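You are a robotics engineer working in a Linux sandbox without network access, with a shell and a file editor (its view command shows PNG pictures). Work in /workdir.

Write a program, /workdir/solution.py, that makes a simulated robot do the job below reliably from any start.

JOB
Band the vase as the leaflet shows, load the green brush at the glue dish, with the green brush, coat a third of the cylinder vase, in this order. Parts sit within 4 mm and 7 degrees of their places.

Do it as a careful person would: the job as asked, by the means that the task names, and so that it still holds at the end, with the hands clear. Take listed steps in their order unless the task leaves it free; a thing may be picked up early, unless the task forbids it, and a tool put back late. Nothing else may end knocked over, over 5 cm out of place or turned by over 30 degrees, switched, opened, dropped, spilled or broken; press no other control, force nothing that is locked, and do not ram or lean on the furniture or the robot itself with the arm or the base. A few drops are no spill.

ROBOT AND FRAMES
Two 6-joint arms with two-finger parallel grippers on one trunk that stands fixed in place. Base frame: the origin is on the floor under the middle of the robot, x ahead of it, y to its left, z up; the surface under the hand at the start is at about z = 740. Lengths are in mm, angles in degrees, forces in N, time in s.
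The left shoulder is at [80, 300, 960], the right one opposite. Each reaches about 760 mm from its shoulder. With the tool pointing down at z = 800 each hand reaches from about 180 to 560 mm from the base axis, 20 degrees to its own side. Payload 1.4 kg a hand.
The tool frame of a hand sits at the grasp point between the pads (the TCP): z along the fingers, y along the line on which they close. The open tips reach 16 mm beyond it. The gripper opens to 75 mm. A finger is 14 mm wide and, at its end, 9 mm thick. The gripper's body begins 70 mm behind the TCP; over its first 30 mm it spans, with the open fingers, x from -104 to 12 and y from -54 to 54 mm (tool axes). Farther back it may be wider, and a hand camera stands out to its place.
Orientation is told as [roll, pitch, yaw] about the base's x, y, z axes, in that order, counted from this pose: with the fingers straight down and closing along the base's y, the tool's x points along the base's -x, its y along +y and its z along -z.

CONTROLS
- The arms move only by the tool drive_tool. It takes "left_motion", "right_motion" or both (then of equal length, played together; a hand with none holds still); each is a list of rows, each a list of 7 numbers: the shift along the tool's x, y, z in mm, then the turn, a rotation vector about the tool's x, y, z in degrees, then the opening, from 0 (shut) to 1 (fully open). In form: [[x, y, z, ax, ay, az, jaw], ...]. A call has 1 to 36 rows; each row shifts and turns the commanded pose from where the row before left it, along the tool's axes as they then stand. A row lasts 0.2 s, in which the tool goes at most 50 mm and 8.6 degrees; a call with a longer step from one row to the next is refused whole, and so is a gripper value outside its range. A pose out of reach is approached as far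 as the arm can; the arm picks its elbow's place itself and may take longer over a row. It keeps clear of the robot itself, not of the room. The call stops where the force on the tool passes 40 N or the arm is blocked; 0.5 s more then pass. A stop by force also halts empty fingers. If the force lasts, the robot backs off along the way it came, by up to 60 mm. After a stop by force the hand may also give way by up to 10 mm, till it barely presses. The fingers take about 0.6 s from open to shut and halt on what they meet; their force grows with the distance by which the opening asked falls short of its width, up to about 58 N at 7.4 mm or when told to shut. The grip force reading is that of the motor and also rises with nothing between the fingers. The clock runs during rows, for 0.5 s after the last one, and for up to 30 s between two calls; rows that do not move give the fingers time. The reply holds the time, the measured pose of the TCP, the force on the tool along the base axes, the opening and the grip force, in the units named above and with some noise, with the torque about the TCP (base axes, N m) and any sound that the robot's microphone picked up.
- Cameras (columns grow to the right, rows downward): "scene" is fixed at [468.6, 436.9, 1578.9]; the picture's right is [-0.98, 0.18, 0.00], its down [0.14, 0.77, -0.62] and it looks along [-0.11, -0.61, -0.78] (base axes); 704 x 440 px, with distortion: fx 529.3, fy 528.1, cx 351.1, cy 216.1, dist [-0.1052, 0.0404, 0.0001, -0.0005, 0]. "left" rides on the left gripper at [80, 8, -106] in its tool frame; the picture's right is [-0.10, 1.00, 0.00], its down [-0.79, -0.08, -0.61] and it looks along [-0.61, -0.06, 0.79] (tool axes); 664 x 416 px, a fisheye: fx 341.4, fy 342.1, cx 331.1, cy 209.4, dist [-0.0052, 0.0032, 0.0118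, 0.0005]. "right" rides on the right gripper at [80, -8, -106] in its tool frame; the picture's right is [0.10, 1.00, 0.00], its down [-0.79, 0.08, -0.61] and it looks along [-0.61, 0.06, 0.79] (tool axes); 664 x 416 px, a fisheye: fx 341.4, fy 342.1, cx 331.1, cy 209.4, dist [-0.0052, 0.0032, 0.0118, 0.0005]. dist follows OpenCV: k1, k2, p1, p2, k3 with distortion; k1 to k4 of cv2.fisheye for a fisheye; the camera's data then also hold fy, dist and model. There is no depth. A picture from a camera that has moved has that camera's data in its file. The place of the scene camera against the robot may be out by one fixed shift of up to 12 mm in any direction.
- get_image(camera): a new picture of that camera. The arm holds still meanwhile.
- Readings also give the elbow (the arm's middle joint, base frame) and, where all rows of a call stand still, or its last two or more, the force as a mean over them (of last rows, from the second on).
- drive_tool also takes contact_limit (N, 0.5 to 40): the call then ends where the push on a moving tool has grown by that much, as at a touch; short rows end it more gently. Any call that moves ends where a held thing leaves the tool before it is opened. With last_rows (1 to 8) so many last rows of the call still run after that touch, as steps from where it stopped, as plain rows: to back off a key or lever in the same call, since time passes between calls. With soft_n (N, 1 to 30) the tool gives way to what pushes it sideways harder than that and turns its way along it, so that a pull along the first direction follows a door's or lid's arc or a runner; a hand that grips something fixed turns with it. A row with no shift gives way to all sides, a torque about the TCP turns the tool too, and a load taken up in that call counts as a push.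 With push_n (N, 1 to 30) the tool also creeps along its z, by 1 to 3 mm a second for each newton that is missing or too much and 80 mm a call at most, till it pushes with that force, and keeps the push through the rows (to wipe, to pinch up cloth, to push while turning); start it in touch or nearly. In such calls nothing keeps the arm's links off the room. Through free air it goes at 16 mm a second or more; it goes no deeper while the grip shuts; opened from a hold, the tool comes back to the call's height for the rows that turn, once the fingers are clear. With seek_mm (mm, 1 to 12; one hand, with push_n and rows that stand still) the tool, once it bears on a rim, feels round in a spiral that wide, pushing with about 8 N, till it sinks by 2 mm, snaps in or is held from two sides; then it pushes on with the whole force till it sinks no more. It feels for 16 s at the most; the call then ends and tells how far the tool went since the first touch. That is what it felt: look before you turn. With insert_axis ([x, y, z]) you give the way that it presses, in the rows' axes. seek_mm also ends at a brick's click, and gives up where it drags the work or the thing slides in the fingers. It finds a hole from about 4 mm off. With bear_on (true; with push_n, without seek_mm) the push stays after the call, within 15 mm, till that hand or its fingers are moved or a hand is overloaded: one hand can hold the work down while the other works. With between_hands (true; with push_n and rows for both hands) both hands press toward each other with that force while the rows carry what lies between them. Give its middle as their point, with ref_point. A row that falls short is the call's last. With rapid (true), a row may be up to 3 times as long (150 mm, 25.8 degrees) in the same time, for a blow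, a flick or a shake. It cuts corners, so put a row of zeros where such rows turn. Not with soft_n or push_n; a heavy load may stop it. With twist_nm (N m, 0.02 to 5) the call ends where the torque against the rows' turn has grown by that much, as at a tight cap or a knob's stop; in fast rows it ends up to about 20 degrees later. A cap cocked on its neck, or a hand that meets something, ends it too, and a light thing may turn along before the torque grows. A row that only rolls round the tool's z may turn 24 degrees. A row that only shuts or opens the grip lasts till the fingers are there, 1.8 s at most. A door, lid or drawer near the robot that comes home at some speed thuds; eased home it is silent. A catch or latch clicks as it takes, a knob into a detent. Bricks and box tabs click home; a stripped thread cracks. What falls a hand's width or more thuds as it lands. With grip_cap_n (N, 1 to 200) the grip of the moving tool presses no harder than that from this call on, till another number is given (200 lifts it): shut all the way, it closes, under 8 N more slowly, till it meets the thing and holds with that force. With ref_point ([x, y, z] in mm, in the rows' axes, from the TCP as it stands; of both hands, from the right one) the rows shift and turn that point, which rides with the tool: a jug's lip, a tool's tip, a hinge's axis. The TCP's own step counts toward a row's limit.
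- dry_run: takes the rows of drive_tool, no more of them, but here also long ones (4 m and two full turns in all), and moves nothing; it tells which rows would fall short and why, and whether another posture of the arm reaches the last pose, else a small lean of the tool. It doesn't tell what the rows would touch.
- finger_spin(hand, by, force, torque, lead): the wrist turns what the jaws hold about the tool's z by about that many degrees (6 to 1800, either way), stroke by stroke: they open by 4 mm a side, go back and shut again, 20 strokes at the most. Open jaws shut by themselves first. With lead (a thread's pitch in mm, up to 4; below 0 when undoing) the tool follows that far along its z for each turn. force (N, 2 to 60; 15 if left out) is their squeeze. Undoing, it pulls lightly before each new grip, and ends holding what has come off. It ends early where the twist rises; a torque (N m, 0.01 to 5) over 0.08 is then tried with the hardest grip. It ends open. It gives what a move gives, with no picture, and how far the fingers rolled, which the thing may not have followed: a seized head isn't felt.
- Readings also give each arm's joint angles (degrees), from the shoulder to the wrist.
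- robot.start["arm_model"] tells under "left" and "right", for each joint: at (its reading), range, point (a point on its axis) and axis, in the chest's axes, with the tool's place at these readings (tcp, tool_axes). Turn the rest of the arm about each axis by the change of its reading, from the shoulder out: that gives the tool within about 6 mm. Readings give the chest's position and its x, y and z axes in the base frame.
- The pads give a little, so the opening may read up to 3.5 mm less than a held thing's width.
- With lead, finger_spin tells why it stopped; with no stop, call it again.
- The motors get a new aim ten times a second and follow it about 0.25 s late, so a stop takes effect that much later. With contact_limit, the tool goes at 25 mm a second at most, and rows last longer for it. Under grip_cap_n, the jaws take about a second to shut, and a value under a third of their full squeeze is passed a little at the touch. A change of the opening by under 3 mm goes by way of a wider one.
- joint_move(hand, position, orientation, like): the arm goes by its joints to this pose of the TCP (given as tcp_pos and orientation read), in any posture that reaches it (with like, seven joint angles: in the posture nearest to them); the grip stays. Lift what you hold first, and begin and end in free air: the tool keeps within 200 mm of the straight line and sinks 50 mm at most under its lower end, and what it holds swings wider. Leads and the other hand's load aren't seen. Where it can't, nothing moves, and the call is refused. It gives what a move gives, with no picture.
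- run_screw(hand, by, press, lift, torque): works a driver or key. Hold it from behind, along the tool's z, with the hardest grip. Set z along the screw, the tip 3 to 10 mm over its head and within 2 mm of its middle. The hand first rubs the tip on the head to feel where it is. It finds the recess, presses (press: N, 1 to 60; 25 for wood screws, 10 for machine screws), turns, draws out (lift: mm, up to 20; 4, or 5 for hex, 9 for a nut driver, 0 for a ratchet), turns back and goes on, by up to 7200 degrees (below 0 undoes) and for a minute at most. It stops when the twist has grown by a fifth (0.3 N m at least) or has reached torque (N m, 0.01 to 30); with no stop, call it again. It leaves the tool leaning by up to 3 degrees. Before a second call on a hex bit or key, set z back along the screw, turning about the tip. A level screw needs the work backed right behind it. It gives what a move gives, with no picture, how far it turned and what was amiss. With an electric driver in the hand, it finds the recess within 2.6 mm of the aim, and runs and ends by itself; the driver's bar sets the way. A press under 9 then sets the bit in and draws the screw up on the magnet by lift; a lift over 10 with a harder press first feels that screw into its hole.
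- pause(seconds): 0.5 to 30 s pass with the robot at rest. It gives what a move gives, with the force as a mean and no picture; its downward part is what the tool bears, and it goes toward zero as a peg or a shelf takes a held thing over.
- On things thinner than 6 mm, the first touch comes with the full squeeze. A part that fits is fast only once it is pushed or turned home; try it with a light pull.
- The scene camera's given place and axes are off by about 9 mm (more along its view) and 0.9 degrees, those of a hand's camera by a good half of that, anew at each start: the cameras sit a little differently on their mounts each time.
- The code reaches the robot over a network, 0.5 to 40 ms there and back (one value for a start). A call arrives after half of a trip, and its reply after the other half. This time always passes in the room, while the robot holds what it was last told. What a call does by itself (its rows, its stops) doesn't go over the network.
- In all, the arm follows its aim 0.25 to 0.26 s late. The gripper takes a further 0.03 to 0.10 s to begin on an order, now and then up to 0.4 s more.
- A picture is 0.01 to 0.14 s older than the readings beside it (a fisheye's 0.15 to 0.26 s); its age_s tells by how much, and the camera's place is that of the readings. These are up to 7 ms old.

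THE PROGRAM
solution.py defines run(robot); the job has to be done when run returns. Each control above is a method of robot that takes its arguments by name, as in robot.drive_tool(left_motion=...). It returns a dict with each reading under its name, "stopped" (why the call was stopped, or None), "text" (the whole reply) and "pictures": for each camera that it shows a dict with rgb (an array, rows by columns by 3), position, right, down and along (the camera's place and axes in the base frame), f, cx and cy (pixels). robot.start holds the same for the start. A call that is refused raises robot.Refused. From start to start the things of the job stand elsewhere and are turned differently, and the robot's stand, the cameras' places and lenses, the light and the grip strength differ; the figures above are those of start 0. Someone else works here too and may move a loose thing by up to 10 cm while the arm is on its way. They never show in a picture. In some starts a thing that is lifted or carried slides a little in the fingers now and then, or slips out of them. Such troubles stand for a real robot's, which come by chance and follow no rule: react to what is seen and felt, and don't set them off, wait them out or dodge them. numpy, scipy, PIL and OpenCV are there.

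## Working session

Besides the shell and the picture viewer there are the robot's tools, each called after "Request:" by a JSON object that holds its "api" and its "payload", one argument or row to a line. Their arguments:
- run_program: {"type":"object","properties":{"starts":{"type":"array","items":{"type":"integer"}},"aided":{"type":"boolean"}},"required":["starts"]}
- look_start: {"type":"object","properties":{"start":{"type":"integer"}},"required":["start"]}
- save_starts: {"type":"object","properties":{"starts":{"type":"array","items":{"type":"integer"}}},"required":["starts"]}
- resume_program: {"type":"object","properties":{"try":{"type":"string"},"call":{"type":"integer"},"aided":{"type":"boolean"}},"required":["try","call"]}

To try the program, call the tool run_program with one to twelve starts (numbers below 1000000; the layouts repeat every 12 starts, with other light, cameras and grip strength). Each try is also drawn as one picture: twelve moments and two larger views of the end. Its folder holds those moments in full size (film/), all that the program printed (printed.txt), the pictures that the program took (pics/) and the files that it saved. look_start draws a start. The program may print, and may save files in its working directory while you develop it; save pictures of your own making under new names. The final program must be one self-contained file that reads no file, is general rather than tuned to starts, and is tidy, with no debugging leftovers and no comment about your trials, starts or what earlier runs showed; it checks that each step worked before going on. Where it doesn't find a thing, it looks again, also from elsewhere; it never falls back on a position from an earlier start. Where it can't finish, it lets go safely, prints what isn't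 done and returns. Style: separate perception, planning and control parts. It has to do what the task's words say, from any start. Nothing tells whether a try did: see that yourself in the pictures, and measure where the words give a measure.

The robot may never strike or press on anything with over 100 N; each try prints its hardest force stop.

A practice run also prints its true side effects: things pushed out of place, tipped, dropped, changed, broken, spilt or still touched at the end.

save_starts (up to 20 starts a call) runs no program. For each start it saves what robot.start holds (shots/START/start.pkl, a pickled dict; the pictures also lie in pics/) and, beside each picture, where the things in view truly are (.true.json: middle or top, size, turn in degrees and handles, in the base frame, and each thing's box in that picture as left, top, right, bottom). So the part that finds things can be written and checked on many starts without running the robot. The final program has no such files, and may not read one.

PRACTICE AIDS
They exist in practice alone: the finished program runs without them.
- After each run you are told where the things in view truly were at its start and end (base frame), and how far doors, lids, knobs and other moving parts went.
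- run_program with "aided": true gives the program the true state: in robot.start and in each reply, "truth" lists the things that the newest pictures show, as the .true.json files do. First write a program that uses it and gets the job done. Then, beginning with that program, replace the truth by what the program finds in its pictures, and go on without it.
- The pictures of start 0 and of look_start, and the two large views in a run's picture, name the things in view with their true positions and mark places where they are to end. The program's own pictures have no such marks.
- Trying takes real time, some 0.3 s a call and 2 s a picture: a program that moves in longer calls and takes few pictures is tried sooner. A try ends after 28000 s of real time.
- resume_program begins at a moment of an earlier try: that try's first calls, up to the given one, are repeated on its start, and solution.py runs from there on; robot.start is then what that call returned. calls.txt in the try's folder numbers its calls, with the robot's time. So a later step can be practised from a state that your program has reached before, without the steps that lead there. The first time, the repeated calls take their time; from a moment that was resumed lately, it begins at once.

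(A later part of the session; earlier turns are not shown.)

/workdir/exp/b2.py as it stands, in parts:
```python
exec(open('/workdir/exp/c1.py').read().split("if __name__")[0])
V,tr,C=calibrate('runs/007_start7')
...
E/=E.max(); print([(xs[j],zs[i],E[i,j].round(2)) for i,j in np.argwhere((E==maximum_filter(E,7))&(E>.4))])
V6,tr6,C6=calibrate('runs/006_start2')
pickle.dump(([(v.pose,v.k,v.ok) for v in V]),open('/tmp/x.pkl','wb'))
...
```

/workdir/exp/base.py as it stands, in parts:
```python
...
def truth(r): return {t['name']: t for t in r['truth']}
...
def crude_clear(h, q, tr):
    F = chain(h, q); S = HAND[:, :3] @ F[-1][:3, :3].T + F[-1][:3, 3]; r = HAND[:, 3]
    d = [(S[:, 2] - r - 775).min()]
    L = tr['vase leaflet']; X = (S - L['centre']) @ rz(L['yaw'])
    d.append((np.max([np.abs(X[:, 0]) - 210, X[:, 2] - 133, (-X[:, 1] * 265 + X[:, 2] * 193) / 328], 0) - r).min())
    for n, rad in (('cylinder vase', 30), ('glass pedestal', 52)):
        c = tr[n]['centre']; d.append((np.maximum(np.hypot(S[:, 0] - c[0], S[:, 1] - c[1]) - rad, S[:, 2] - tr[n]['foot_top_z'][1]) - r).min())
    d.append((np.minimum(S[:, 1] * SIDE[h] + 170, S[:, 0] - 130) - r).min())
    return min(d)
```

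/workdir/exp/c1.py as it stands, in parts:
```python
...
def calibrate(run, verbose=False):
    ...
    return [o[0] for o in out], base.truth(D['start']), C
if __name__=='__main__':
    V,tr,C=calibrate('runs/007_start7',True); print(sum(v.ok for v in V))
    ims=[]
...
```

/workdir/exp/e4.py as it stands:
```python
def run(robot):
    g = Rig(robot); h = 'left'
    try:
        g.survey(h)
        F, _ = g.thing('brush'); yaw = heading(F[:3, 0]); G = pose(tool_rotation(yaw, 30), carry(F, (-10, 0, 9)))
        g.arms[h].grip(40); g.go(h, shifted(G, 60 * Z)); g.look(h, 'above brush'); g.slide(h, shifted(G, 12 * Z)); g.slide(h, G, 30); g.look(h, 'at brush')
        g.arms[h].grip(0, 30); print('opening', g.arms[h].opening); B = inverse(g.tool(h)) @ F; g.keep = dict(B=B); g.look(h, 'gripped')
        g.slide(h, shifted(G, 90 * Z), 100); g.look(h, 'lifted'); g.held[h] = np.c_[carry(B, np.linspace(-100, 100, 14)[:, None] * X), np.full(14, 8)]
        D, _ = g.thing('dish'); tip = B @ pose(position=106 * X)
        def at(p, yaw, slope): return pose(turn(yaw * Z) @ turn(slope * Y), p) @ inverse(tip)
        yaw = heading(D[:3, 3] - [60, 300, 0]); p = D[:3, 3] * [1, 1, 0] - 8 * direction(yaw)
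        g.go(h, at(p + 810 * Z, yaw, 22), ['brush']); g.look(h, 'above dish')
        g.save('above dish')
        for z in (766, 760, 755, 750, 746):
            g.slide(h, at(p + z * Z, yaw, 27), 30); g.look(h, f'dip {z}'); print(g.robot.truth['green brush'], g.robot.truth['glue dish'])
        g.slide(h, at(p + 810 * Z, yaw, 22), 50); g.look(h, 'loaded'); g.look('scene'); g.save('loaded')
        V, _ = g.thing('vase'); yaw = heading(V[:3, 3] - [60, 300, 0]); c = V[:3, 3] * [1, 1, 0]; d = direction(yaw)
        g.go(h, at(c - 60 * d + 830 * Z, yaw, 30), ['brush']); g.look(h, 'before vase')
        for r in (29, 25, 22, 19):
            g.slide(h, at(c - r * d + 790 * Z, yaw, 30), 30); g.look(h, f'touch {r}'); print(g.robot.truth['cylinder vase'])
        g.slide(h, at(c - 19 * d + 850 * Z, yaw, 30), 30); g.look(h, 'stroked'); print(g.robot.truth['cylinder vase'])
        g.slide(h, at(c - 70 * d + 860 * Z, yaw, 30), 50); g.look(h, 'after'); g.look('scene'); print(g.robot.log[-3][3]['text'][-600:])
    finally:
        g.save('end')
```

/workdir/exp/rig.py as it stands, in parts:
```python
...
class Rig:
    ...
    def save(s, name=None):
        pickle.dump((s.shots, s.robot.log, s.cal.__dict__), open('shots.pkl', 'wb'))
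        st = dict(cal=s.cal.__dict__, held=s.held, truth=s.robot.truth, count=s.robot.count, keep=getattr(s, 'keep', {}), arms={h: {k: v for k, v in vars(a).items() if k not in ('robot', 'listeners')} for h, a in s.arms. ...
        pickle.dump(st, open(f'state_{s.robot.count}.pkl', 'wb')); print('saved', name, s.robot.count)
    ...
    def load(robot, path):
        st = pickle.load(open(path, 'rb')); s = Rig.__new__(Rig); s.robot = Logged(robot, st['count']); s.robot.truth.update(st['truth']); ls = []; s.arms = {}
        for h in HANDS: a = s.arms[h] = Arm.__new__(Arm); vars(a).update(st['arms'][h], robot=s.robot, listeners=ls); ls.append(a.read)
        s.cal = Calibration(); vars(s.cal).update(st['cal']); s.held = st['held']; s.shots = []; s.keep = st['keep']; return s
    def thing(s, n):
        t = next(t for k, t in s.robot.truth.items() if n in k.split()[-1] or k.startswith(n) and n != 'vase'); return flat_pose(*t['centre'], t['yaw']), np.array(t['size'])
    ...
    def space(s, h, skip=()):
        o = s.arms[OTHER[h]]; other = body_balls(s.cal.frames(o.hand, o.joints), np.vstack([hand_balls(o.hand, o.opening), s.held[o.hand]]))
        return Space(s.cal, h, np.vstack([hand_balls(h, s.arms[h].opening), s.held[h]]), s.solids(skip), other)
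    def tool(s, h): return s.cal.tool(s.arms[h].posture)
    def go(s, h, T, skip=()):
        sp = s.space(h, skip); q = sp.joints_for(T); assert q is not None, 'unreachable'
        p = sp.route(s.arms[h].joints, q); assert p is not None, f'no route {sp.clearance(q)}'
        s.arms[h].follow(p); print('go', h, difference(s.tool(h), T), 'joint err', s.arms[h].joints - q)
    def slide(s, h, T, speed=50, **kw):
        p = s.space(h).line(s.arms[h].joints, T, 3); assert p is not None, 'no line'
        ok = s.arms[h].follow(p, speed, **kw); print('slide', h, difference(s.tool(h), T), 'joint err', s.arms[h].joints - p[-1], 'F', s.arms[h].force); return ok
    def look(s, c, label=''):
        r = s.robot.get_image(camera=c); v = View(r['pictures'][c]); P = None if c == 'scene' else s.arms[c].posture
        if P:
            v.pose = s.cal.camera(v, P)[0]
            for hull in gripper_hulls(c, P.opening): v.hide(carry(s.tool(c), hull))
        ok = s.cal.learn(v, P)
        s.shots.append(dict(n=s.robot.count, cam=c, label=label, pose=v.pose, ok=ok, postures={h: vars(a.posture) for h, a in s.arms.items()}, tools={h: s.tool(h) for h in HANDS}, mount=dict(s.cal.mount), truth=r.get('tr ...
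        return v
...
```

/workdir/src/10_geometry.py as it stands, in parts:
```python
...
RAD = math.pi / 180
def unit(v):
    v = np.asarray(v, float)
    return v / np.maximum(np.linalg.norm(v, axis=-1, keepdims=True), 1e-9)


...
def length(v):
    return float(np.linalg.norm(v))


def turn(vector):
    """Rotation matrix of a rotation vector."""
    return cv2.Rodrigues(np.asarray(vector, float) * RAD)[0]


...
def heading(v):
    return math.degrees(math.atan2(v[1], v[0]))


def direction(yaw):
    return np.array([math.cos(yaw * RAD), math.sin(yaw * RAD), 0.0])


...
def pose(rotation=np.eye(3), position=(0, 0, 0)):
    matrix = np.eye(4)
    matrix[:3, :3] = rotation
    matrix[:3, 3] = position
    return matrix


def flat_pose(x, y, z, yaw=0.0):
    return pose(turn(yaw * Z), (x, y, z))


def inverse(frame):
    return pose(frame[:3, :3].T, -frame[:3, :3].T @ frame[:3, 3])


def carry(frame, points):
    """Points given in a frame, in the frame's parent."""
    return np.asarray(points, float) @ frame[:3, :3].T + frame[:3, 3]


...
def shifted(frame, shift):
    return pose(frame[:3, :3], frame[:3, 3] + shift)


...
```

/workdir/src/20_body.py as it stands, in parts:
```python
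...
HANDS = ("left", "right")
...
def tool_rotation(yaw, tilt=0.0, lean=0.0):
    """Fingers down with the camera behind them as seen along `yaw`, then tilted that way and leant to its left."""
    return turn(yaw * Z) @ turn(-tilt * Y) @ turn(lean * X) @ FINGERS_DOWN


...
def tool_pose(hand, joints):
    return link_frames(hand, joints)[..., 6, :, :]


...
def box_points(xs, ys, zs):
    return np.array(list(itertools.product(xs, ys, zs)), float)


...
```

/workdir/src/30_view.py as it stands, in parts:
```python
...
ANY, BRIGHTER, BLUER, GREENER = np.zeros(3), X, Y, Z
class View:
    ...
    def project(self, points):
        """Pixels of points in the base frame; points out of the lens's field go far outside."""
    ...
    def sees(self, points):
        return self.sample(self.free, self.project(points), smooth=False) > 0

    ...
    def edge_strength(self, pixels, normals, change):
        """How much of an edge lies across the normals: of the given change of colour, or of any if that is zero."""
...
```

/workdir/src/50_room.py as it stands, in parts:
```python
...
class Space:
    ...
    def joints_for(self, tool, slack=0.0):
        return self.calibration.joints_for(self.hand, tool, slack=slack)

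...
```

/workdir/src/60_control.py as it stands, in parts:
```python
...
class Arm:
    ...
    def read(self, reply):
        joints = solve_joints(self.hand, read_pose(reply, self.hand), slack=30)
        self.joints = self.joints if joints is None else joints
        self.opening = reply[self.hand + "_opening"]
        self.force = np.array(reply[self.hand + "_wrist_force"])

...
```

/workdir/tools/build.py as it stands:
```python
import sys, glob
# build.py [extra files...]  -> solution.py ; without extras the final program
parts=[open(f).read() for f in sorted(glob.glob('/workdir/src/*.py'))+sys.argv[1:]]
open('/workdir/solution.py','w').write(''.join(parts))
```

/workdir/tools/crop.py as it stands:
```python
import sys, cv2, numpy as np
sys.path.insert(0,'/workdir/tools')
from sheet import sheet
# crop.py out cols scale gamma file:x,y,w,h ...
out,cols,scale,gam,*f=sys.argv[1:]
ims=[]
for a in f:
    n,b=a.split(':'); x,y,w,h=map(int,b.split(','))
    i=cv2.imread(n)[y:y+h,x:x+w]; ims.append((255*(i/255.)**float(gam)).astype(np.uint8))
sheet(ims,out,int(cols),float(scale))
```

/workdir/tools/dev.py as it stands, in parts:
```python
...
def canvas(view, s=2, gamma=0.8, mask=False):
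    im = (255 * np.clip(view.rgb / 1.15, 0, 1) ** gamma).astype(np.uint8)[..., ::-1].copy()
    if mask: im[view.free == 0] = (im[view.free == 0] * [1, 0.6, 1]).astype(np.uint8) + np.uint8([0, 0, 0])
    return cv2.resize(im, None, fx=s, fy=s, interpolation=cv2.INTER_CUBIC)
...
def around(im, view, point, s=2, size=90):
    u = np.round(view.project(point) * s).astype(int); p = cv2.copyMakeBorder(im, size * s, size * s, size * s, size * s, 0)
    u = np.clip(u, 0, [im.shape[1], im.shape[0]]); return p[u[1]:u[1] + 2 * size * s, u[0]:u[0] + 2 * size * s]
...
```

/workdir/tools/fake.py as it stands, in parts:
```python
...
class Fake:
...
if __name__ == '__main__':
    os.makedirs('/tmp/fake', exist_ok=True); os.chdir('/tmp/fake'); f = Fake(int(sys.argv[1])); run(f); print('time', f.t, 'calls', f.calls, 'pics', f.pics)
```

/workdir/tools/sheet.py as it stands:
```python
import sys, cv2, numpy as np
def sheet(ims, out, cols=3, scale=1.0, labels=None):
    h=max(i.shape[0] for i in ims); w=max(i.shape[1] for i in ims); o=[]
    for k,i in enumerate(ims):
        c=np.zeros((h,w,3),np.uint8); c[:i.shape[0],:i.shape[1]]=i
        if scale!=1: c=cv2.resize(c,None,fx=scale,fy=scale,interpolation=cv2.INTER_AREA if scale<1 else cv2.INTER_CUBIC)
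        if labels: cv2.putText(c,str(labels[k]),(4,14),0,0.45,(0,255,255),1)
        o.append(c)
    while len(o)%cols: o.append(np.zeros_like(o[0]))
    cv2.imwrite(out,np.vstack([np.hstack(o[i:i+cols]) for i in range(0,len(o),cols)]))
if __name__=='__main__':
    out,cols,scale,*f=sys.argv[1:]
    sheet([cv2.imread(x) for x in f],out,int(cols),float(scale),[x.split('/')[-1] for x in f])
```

View /workdir/viz/a.png

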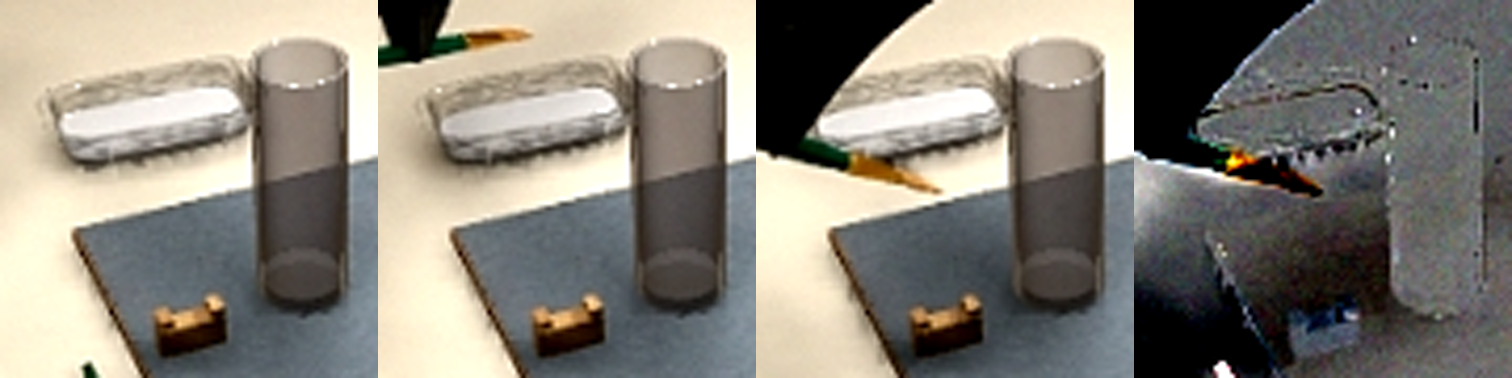

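```bash
cd /workdir && cat > exp/s1.py <<'EOF'
exec(open('/workdir/exp/c1.py').read().split("if __name__")[0])
V,tr,C=calibrate('runs/007_start7'); V6,tr6,C6=calibrate('runs/006_start2')
pickle.dump([[(v.k,v.pose,v.ok,vars(v.posture)) for v in W] for W in (V,V6)],open('exp/poses.pkl','wb'))
ims=[]
def section(name,F,along,across,span,rs,zs,VV,far=420):
    r=np.arange(*rs,.5); z=np.arange(*zs,.5); E=np.zeros((len(z),len(r))); n=0
    for v in VV:
        if not v.ok or length(v.eye-F[:3,3])>far or not v.sees(F[:3,3][None])[0]: continue
        P=carry(F,r[None,:,None,None]*across+z[:,None,None,None]*Z+np.linspace(*span,12)[:,None]*along); u=v.project(P); t=unit(v.project(P+.5*F[:3,:3]@along)-u); s=v.edge_strength(u,t[...,::-1]*[1,-1],ANY); E+=(s/(s+.03)).mean(-1); n+=1
    E=E/E.max(); ims.append(cv2.resize(cv2.applyColorMap((255*E[::-1]**1.5).astype(np.uint8),cv2.COLORMAP_INFERNO),None,fx=2,fy=2,interpolation=cv2.INTER_CUBIC))
    print(name,n,[(float(r[j]),float(z[i]),round(float(E[i,j]),2)) for i,j in np.argwhere((E==maximum_filter(E,7))&(E>.55))])
t=tr['glue dish']; F=flat_pose(*t['centre'][:2],740,t['yaw'])
section('dish short',F,Y,X,(-35,35),(-45,45),(-5,35),V,520); section('dish long',F,X,Y,(-12,12),(-80,80),(-5,35),V,520)
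F=C.board
section('rests x',F,Y,X,(-95,-65),(-100,80),(-5,35),V); 
t=tr['vase leaflet']; F=flat_pose(*t['centre'][:2],740,t['yaw'])
section('leaflet',F,X,Y,(-200,200),(-110,-40),(-5,55),V,900); section('leaflet top',F,X,Y,(-200,200),(50,120),(230,280),V,900)
sheet(ims,'viz/a.png',2,1)
c=[(length(v.eye-t['glue dish']['centre']),k,v,t['glue dish']['centre']) for VV,t in ((V,tr),(V6,tr6)) for k,v in enumerate(VV) if v.sees(np.array(t['glue dish']['centre'])+box_points((-35,35),(-35,35),(-8,8))).all()]
sheet([cv2.resize(around(canvas(v,3),v,np.array(p),3,int(341*75/d)),(380,380)) for d,k,v,p in sorted(c,key=lambda a:a[0])[:4]],'viz/b.png',4)
a,b=cv2.imread('viz/a.png'),cv2.imread('viz/b.png'); sheet([b,a],'viz/a.png',1)
EOF
python exp/s1.py | grep -v '^ \[\|^\[\['
```

```text
dish short 22 [(0.5, -2.0, 0.64), (-15.5, -0.5, 0.82), (-2.5, 1.0, 0.64), (-28.0, 3.0, 1.0), (39.5, 3.0, 0.84), (-24.0, 6.5, 0.89), (29.0, 10.5, 0.9), (26.0, 12.5, 0.9), (-30.5, 26.5, 0.94), (34.5, 28.5, 0.72), (-0.5, 33.0, 0.56)]
dish long 22 [(63.5, 4.5, 0.87), (58.0, 8.0, 0.91), (-57.0, 10.0, 1.0), (-61.0, 11.5, 0.64), (63.0, 14.5, 0.79), (-55.5, 16.0, 0.88), (58.0, 20.0, 0.85), (-63.0, 25.0, 0.98), (71.0, 26.0, 0.64), (-69.5, 26.5, 0.79), (63.0, 27.0, 0.95), (68.5, 30.0, 0.61), (-58.5, 32.5, 0.7)]
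rests x 82 [(27.5, -3.0, 0.8), (-69.0, 2.5, 1.0), (18.0, 3.5, 0.68), (33.0, 6.0, 0.85), (-83.0, 6.5, 0.59), (22.5, 8.0, 0.61), (-82.0, 18.0, 0.73), (-69.0, 18.0, 0.95), (31.5, 18.5, 0.95), (18.5, 19.0, 0.81), (-81.0, 23.5, 0.69), (-68.5, 26.5, 0.65)]
leaflet 70 [(-95.5, 3.0, 1.0), (-93.5, 7.0, 0.91), (-99.5, 10.5, 0.85), (-90.5, 13.5, 0.59), (-110.0, 23.0, 0.59)]
leaflet top 70 [(50.0, 244.5, 0.55), (58.5, 269.0, 1.0)]
```

View /workdir/viz/a.png

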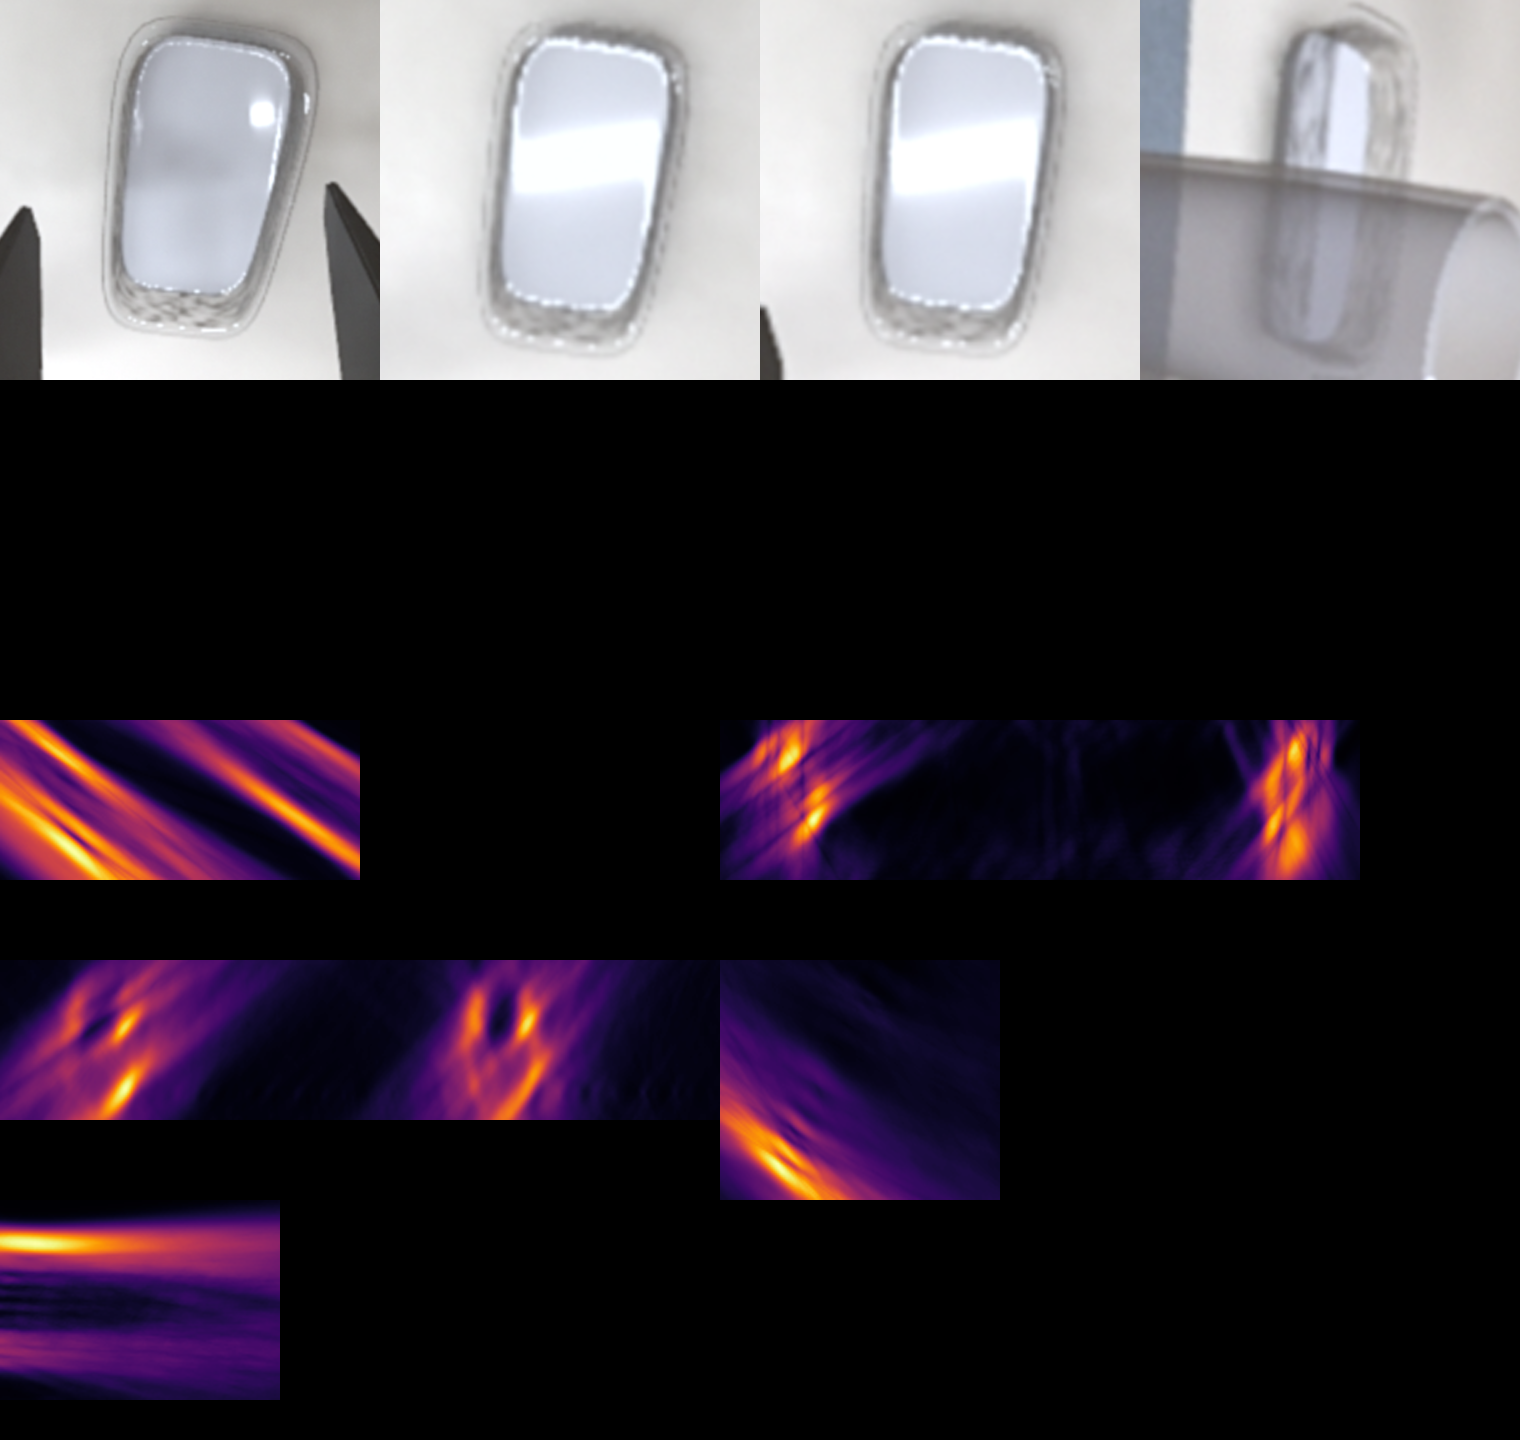

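```bash
cd /workdir
cat > exp/e5.py <<'EOF'
def run(robot):
    g = Rig.load(robot, '/workdir/runs/009_start7/state_16.pkl'); h = 'left'; B = g.keep['B']
    try:
        D, _ = g.thing('dish'); tip = B @ pose(position=106 * X)
        def at(p, yaw, slope, roll=0): return pose(turn(yaw * Z) @ turn(slope * Y) @ turn(roll * X), p) @ inverse(tip)
        yaw = -48; p = D[:3, 3] * [1, 1, 0] + 20 * direction(yaw); sp = g.space(h)
        roll = next(r for r in (0, 10, -10, 20, -20, 30, -30, 40, -40) if sp.joints_for(at(p + 800 * Z, yaw, 28, r)) is not None); print(roll)
        g.go(h, at(p + 800 * Z, yaw, 28, roll), ['brush'])
        for z in (756, 751, 747, 743, 739):
            g.slide(h, at(p + z * Z, yaw, 28, roll), 30); g.look(h, f'dip {z}'); t = g.robot.truth['green brush']; print(t['centre'], t['tilt'], t['foot_top_z'])
        g.slide(h, at(p + 742 * Z - 15 * direction(yaw), yaw, 28, roll), 15); g.look(h, 'dragged')
        g.slide(h, at(p + 800 * Z, yaw, 28, roll), 50); g.look(h, 'loaded'); g.look('scene'); g.save('loaded')
        V, _ = g.thing('vase'); yaw = heading(V[:3, 3] - [60, 300, 0]); c = V[:3, 3] * [1, 1, 0]; d = direction(yaw)
        g.go(h, at(c - 60 * d + 830 * Z, yaw, 30), ['brush']); g.look(h, 'before vase')
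        for r in (29, 22):
            g.slide(h, at(c - r * d + 830 * Z, yaw, 30), 30)
        g.slide(h, at(c - 22 * d + 770 * Z, yaw, 30), 30); g.look(h, 'stroked'); print(g.robot.truth['cylinder vase'])
        g.slide(h, at(c - 80 * d + 800 * Z, yaw+20, 30), 50); g.look(h, 'after'); g.look('scene')
    finally:
        g.save('end')
EOF
python tools/build.py exp/rig.py exp/e5.py
```

```text
(no output)
```

Request:
{"api": "resume_program", "payload": {
  "try": "009_start7",
  "call": 16,
  "aided": true
}}

```text
start 7: the program ran to its end; ended at 58 s after 25 calls; force stops 0; side effects: dressed brush is still touched; picture: runs/010_start7/film.png
truly, at the start (base frame, mm): glass pedestal middle [437.0, -150.0, 780.0], turned -127.0 degrees; cylinder vase middle [508.0, 60.0, 820.0], turned 118.0 degrees; wide rhinestone band middle [311.0, -85.0, 758.0], turned -135.0 degrees; lipped rhinestone band middle [346.0, -225.0, 753.0], turned -23.0 degrees; green brush middle [330.0, 69.0, 746.0], turned -138.0 degrees; glue dish middle [626.0, 211.0, 753.0], turned 42.0 degrees; vase leaflet middle [628.0, -203.0, 873.0], turned -135.0 degrees; vase project board middle [445.0, -14.0, 756.0], turned -135.0 degrees; teal ribbon spool middle [354.0, -714.0, 754.0], turned -135.0 degrees
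truly, at the end (base frame, mm): glass pedestal middle [437.0, -150.0, 780.0], turned -127.0 degrees; cylinder vase middle [509.0, 60.0, 820.0], turned 117.0 degrees; wide rhinestone band middle [311.0, -85.0, 758.0], turned -135.0 degrees; lipped rhinestone band middle [346.0, -225.0, 753.0], turned -23.0 degrees; green brush middle [347.0, 112.0, 848.0], turned -8.0 degrees; glue dish middle [626.0, 211.0, 753.0], turned 42.0 degrees; vase project board middle [446.0, -14.0, 756.0], turned -135.0 degrees; vase leaflet middle [628.0, -203.0, 873.0], turned -135.0 degrees; teal ribbon spool middle [354.0, -714.0, 754.0], turned -135.0 degrees
20
go left [-1.08  0.82 -2.19 -0.41  0.29  0.4 ] joint err [ 0.07  0.1   0.25 -0.11  0.31 -0.1 ]
slide left [-1.84  1.64 -3.37 -0.13  0.6   0.31] joint err [0.08 0.38 0.01 0.18 0.12 0.05] F [ 1.3 -0.1 -0.1]
look 19 left dip 756 True
[571.0, 266.0, 802.0] 32 [744.0, 860.0]
slide left [ 0.65  0.27  2.31 -0.13 -0.23  0.27] joint err [-0.05 -0.12 -0.22  0.1  -0.05 -0.02] F [ 0.5 -0.4 -0.1]
look 21 left dip 751 True
[575.0, 265.0, 802.0] 31 [745.0, 859.0]
slide left [-0.41  0.38  2.22 -0.02 -0.13  0.23] joint err [-0.04 -0.32  0.2   0.   -0.09  0.  ] F [ 0.3  0.9 -0.1]
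look 23 left dip 747 True
[574.0, 265.0, 797.0] 32 [741.0, 854.0]
slide left [ 0.05  0.16  2.75 -0.09 -0.19  0.21] joint err [-0.02 -0.31  0.03  0.08 -0.01  0.01] F [ 0.3 -0.2  0.5]
look 25 left dip 743 True
[575.0, 265.0, 794.0] 30 [739.0, 849.0]
slide left [ 2.25  0.8   5.4  -0.06 -0.54  0.28] joint err [ 0.08 -0.25 -0.64  0.33 -0.09  0.04] F [-2.2  1.4  0.4]
look 27 left dip 739 True
[577.0, 265.0, 793.0] 29 [740.0, 846.0]
slide left [ 0.97 -2.95  1.27  0.06 -0.29 -0.47] joint err [-0.21 -0.17  0.   -0.25  0.01  0.35] F [-1.6  0.4 -0.8]
look 29 left dragged True
slide left [ 2.72  1.94  0.46 -0.15 -0.7   0.06] joint err [ 0.14 -0.18  0.38 -0.85 -0.03  0.01] F [1.8 0.  0.1]
look 31 left loaded True
look 32 scene  True
saved loaded 32
go left [ 0.91 -1.29  0.12  0.15 -0.05 -0.06] joint err [-0.3   0.3  -0.56  0.17 -0.06 -0.31]
look 34 left before vase True
slide left [-0.9  -0.08  2.8   0.09 -0.26 -0.18] joint err [-0.02 -0.44  0.12  0.23 -0.11  0.22] F [-2.5  0.3 -0.8]
slide left [-1.99  1.12 -1.16  0.53  0.63 -0.48] joint err [ 0.03  0.37 -0.15  0.7  -0.09  0.17] F [-1.6  1.1  0.1]
slide left [-1.49  2.09  9.8   0.33  0.23 -0.14] joint err [-0.03 -0.76 -0.83  1.92 -0.09  0.02] F [-1.5  1.1  7.5]
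look 38 left stroked True
{'name': 'cylinder vase', 'centre': [508.0, 60.0, 820.0], 'size': [50.0, 50.0, 145.0], 'yaw': 118.0, 'tilt': 0, 'foot_top_z': [748.0, 893.0]}
slide left [ 1.84  1.49 -4.91  0.11 -0.25 -0.12] joint err [ 0.08  0.34  0.55 -1.16 -0.13  0.13] F [ 0.7 -0.4 -0.9]
look 40 left after True
look 41 scene  True
saved end 41
```

```bash
cd /workdir; P=runs/010_start7/pics; ls $P/*.png | xargs -n1 basename | tr '\n' ' '; python tools/crop.py viz/a.png 6 2.5 0.9 $(for f in $(ls $P/*_left.png | tail -10); do echo $f:285,170,100,110; done) $(for f in $(ls $P/*_scene.png | tail -2); do echo $f:260,190,100,110; done)
```

```text
021_left.png 025_left.png 027_left.png 029_left.png 032_left.png 034_left.png 036_left.png 039_left.png 040_scene.png 042_left.png 047_left.png 050_left.png 051_scene.png 
```

View /workdir/viz/a.png

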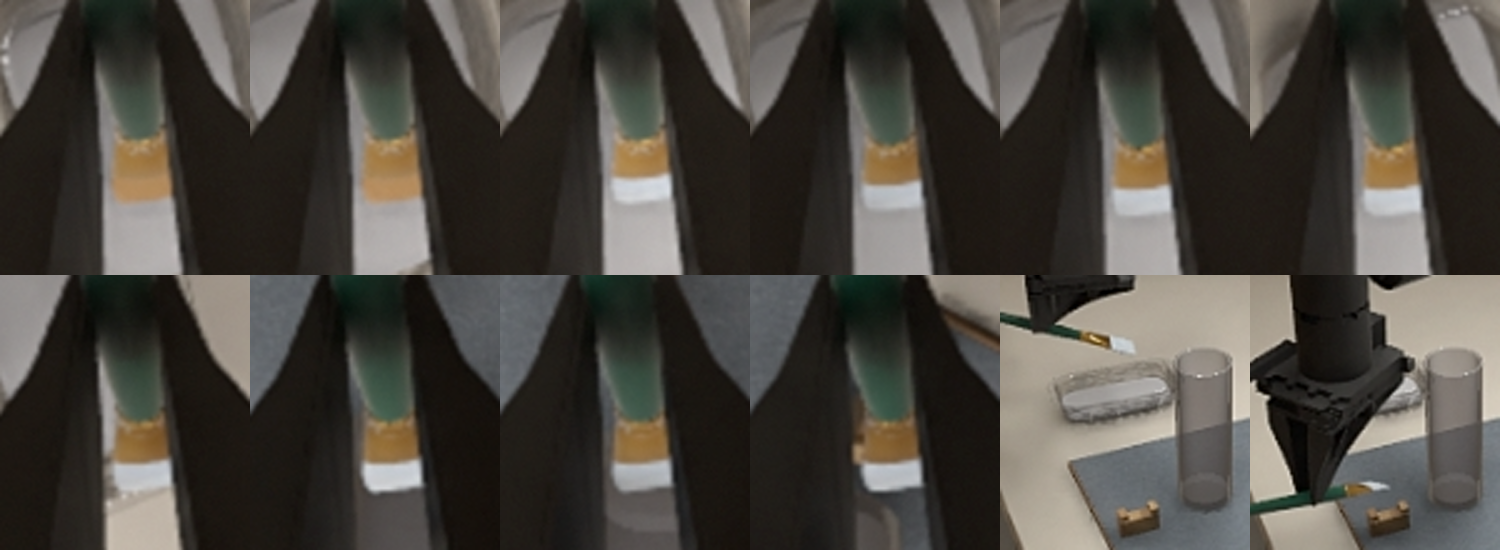

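```bash
cd /workdir && python - <<'EOF'
import cv2,numpy as np,sys,pickle
sys.path.insert(0,'tools'); from sheet import sheet
P='runs/010_start7/pics/'
a,c=[cv2.imread(P+f).astype(np.float32) for f in ('040_scene.png','051_scene.png')]
ims=[cv2.resize(np.clip((i[210:300,290:380]-40)*1.8,0,255).astype(np.uint8),(416,416),interpolation=cv2.INTER_CUBIC) for i in (a,c)]
ims+= [(255*(cv2.imread(P+f)[:,120:536]/255.)**.7).astype(np.uint8) for f in ('047_left.png','050_left.png')]
sheet(ims,'viz/a.png',4,.9)
s,log,c=pickle.load(open('/workdir/runs/010_start7/shots.pkl','rb'))
for x in s[-5:]: print(x['label'],[(t['centre'],t['yaw'],t['tilt']) for t in x['truth'] if t['name'] in('green brush','cylinder vase')])
EOF
```

```text
 [([508.0, 60.0, 820.0], 118.0, 0), ([577.0, 267.0, 848.0], -48.0, 29)]
before vase [([508.0, 60.0, 820.0], 118.0, 0), ([373.0, 130.0, 883.0], -27.0, 28)]
stroked [([508.0, 60.0, 820.0], 118.0, 0), ([403.0, 114.0, 832.0], -28.0, 29)]
after [([509.0, 60.0, 820.0], 117.0, 0), ([347.0, 112.0, 848.0], -8.0, 28)]
 [([509.0, 60.0, 820.0], 117.0, 0), ([347.0, 112.0, 848.0], -8.0, 28)]
```

View /workdir/viz/a.png

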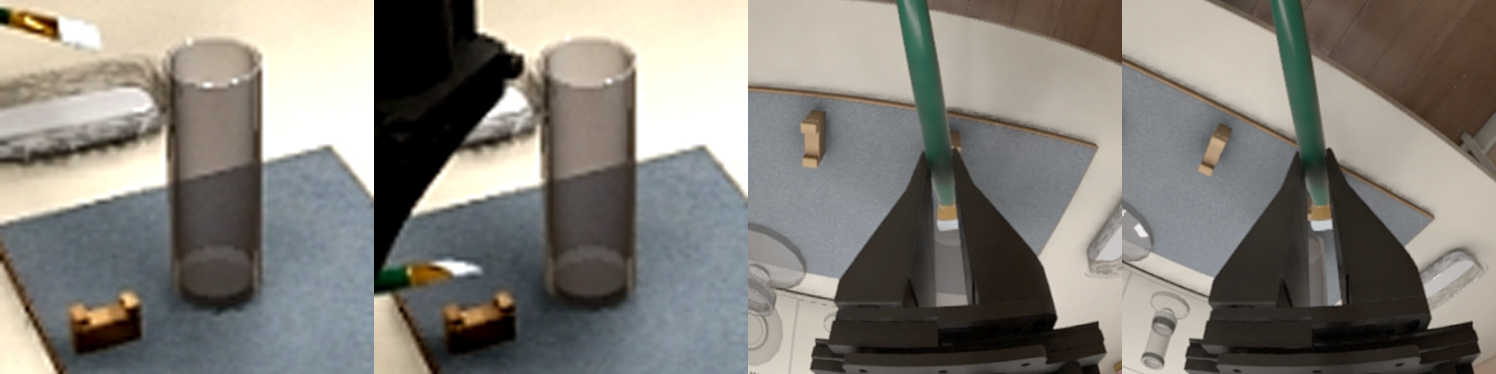

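```bash
cd /workdir && cat runs/010_start7/calls.txt | tr '\n' ';' | cut -c1-700; cat > exp/e6.py <<'EOF'
def run(robot):
    g = Rig.load(robot, '/workdir/runs/010_start7/state_32.pkl'); h = 'left'; B = g.keep['B']
    try:
        tip = B @ pose(position=106 * X)
        def at(p, yaw, slope, roll=0): return pose(turn(yaw * Z) @ turn(slope * Y) @ turn(roll * X), p) @ inverse(tip)
        g.slide('right', shifted(g.tool('right'), [-20, 0, 60]), 150)
        g.go('right', pose(tool_rotation(45, 35), (385, -45, 860))); g.look('right', 'watch'); g.save('watching')
        V, _ = g.thing('vase'); yaw = heading(V[:3, 3] - [60, 300, 0]); c = V[:3, 3] * [1, 1, 0]; d = direction(yaw); side = np.cross(Z, d)
        def tell(label):
            g.look('right', label); t = g.robot.truth['green brush']; v = g.robot.truth['cylinder vase']
            p = np.array(t['centre']) + 106 * (direction(t['yaw']) * math.cos(t['tilt'] * RAD) - Z * math.sin(t['tilt'] * RAD)); print('   ', label, 'tip r', length((p - v['centre'])[:2]), 'z', p[2], t['tilt'], v['centre'], v['tilt'])
        g.go(h, at(c - 50 * d + 800 * Z, yaw, 18), ['brush'])
        g.slide(h, at(c - 22 * d + 800 * Z, yaw, 18), 20); tell('touch')
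        g.slide(h, at(c - 20 * d + 830 * Z, yaw, 18), 15); tell('up slow')
        g.slide(h, at(c - 19 * d + 875 * Z, yaw, 18), 55); tell('up fast')
        g.slide(h, at(c - 50 * d + 850 * Z, yaw, 18), 50); tell('off')
        g.slide(h, at(c - 22 * d + 830 * Z, yaw, 18), 30)
        g.slide(h, at(c - 14 * d - 14 * side + 830 * Z, yaw, 18), 20); tell('side')
        g.slide(h, at(c + 5 * d - 31 * side + 830 * Z, yaw, 18), 20); tell('past')
        g.slide(h, at(c + 5 * d - 31 * side + 860 * Z, yaw, 18), 20); tell('past up')
        g.slide(h, at(c - 70 * d - 40 * side + 860 * Z, yaw, 18), 50); tell('away'); g.look('scene')
    finally:
        g.save('end')
EOF
python tools/build.py exp/rig.py exp/e6.py; python - <<'EOF'
s=open('/workdir/tools/fake.py').read()
s=s.replace("f = Fake(int(sys.argv[1])); run(f)","""f = Fake(int(sys.argv[1]))
    if len(sys.argv) > 2:
        st = pickle.load(open('/workdir/' + sys.argv[2], 'rb')); f.start['truth'] = list(st['truth'].values())
        for h in HANDS: f.T[h] = tool_pose(h, st['arms'][h]['command']); f.r[h + '_opening'] = st['arms'][h]['opening']
    run(f)""")
open('/workdir/tools/fake.py','w').write(s)
EOF
python tools/fake.py 7 runs/010_start7/state_32.pkl 2>&1 | tail -3
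```

```text
1 3.6 s drive_tool;2 3.7 s get_image;3 6.9 s drive_tool;4 6.9 s get_image;5 8.3 s drive_tool;6 11.2 s drive_tool;7 11.3 s get_image;8 13.6 s drive_tool;9 15.2 s drive_tool;10 15.2 s get_image;11 17.5 s drive_tool;12 17.6 s get_image;13 20.3 s drive_tool;14 20.3 s get_image;15 25.9 s drive_tool;16 25.9 s get_image;17 29.0 s drive_tool;18 31.6 s drive_tool;19 31.6 s get_image;20 33.2 s drive_tool;21 33.3 s get_image;22 35.0 s drive_tool;23 35.1 s get_image;24 36.6 s drive_tool;25 36.6 s get_image;26 38.9 s drive_tool;27 38.9 s get_image;28 41.5 s drive_tool;29 41.5 s get_image;30 44.0 s drive_tool;31 44.1 s get_image;32 44.3 s get_image;33 47.9 s drive_tool;34 48.0 s get_image;35 50.2 s drive_
look 54 scene  False
saved end 54
time 30.39999999999994 calls 12 pics 10
```

Request:
{"api": "resume_program", "payload": {
  "try": "010_start7",
  "call": 32,
  "aided": true
}}

```text
start 7: the program ran to its end; ended at 78 s after 22 calls; force stops 0; side effects: dressed brush is still touched; picture: runs/011_start7/film.png
truly, at the start (base frame, mm): glass pedestal middle [437.0, -150.0, 780.0], turned -127.0 degrees; cylinder vase middle [508.0, 60.0, 820.0], turned 118.0 degrees; wide rhinestone band middle [311.0, -85.0, 758.0], turned -135.0 degrees; lipped rhinestone band middle [346.0, -225.0, 753.0], turned -23.0 degrees; green brush middle [330.0, 69.0, 746.0], turned -138.0 degrees; glue dish middle [626.0, 211.0, 753.0], turned 42.0 degrees; vase leaflet middle [628.0, -203.0, 873.0], turned -135.0 degrees; vase project board middle [445.0, -14.0, 756.0], turned -135.0 degrees; teal ribbon spool middle [354.0, -714.0, 754.0], turned -135.0 degrees
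truly, at the end (base frame, mm): glass pedestal middle [437.0, -150.0, 780.0], turned -127.0 degrees; cylinder vase middle [509.0, 60.0, 820.0], turned 118.0 degrees; wide rhinestone band middle [311.0, -85.0, 758.0], turned -135.0 degrees; lipped rhinestone band middle [346.0, -225.0, 753.0], turned -23.0 degrees; green brush middle [338.0, 107.0, 896.0], turned -27.0 degrees; glue dish middle [626.0, 211.0, 753.0], turned 42.0 degrees; vase project board middle [445.0, -14.0, 756.0], turned -135.0 degrees; vase leaflet middle [628.0, -203.0, 873.0], turned -135.0 degrees
slide right [-0.95 -0.58 -2.2  -0.    0.16  0.03] joint err [-0.06 -0.02  0.51 -0.31  0.   -0.06] F [-0.5  0.2 -0.8]
go right [-0.67 -1.5   0.13 -0.19  0.59 -0.4 ] joint err [-0.02  0.06 -0.32  0.8  -0.12  0.11]
look 35 right watch True
saved watching 35
go left [-0.53  0.67  1.53  0.35  0.28 -0.13] joint err [-0.17  0.08 -0.46  0.76 -0.06 -0.07]
slide left [-2.75  2.04  0.74  0.57  0.77 -0.14] joint err [ 0.14  0.1  -0.3   1.26 -0.03  0.04] F [-1.3  0.1  0.4]
look 38 right touch True
    touch tip r 25.090132230084247 z 806.3562790664353 14 [508.0, 60.0, 821.0] 0
slide left [ 2.74  0.32 -1.55  0.22  0.02 -0.03] joint err [ 0.    0.65 -0.68  0.18 -0.05  0.  ] F [ 1.2 -0.4 -0.5]
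look 40 right up slow True
    up slow tip r 24.553674759395296 z 812.877007027608 27 [508.0, 60.0, 820.0] 0
slide left [ 4.06 -1.2   0.83 -0.19 -0.78 -0.11] joint err [-0.06  0.13 -0.41 -0.48 -0.06  0.04] F [ 0.6 -0.7 -0.6]
look 42 right up fast True
    up fast tip r 26.513846170448176 z 851.2682622884072 33 [508.0, 60.0, 820.0] 0
slide left [-0.4   0.89  0.95  0.15 -0.11 -0.14] joint err [ 0.14 -0.28  0.11  0.03 -0.05  0.04] F [ 0.7  0.  -0.7]
look 44 right off True
    off tip r 63.76985489151535 z 825.7255522321009 34 [508.0, 60.0, 820.0] 0
slide left [-0.26  1.16 -0.42  0.07 -0.28 -0.13] joint err [-0.09 -0.29  0.6  -0.56 -0.06  0.01] F [-0.8  0.6 -0.9]
slide left [ 2.86  1.52  0.71 -0.09 -0.23  0.15] joint err [ 0.24  0.16 -0.34  0.05 -0.09  0.02] F [-0.3  0.2  0.1]
look 47 right side True
    side tip r 27.873539979345136 z 803.7255522321009 34 [508.0, 60.0, 820.0] 0
slide left [-0.11  1.2  -0.11  0.11  0.14 -0.03] joint err [-0.01  0.05  0.01  0.23 -0.08 -0.04] F [-1.3  1.4 -0.5]
look 49 right past True
    past tip r 33.92771408582835 z 796.7398836154803 38 [509.0, 60.0, 820.0] 0
slide left [ 1.37 -0.56 -0.53 -0.08 -0.04  0.11] joint err [ 0.01  0.25 -0.34  0.04  0.09 -0.02] F [-0.4 -0.4 -0.4]
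look 51 right past up True
    past up tip r 33.629680617205025 z 826.7398836154803 38 [509.0, 60.0, 820.0] 0
slide left [-0.24  1.94  1.72  0.01 -0.17  0.09] joint err [ 0.06 -0.52  0.22  0.04 -0.17 -0.07] F [-0.1 -1.4 -0.2]
look 53 right away True
    away tip r 97.00076953274143 z 830.7398836154803 38 [509.0, 60.0, 820.0] 0
look 54 scene  True
saved end 54
```

```bash
cd /workdir && P=runs/011_start7/pics; python tools/crop.py viz/a.png 5 1.3 0.8 $(for f in $(ls $P/*_right.png | tail -9); do echo $f:230,100,240,230; done) $(ls $P/*_scene.png | tail -1):200,150,240,230
```

```text
(no output)
```

View /workdir/viz/a.png

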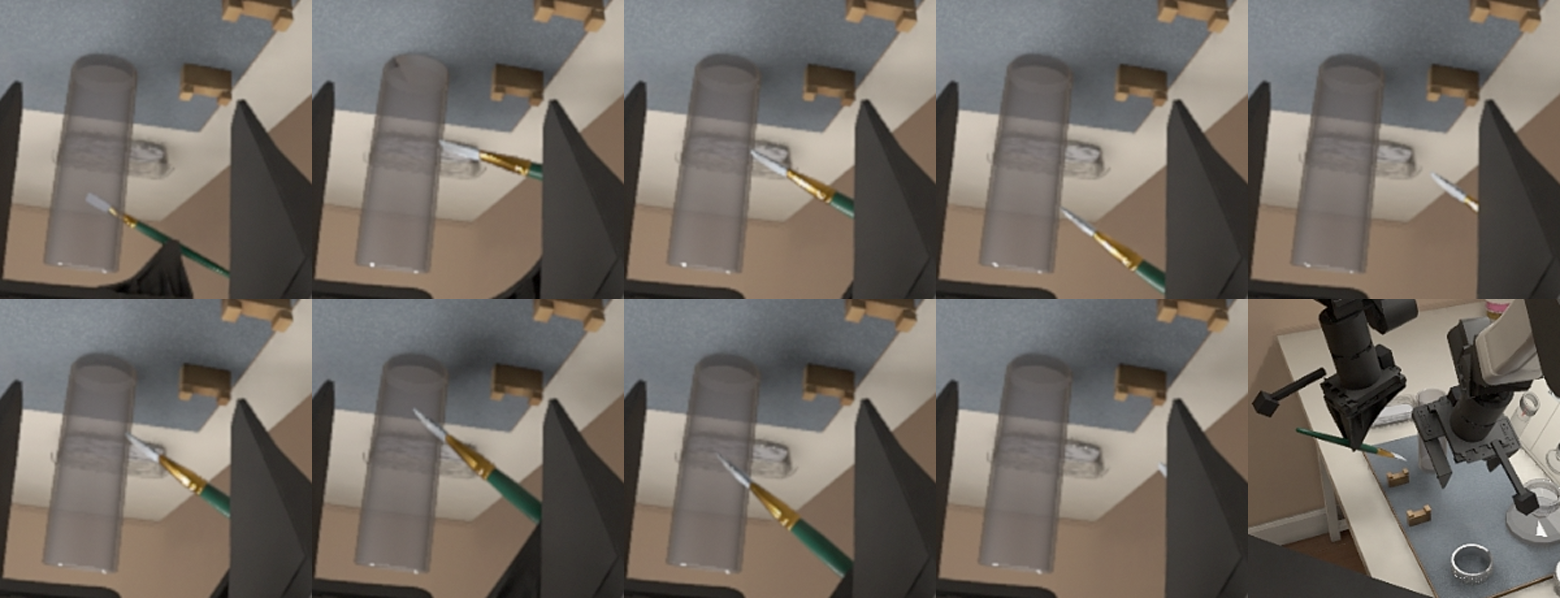

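```bash
cd /workdir && python - <<'EOF'
import cv2,numpy as np,sys,glob
sys.path.insert(0,'tools'); from sheet import sheet
F=sorted(glob.glob('runs/011_start7/pics/*_right.png'))[-9:]
I=[cv2.imread(f).astype(np.float32)[120:330,250:370] for f in F]
ims=[np.clip((i-50)*2.2,0,255).astype(np.uint8) for i in (I[0],I[1],I[4],I[8])]
for i in (I[4],I[8]): ims.append(np.clip(128+8*cv2.GaussianBlur(i*I[0].mean()/i.mean()-I[0],(0,0),.7),0,255).astype(np.uint8))
sheet(ims,'viz/a.png',6,2.2)
EOF
```

```text
(no output)
```

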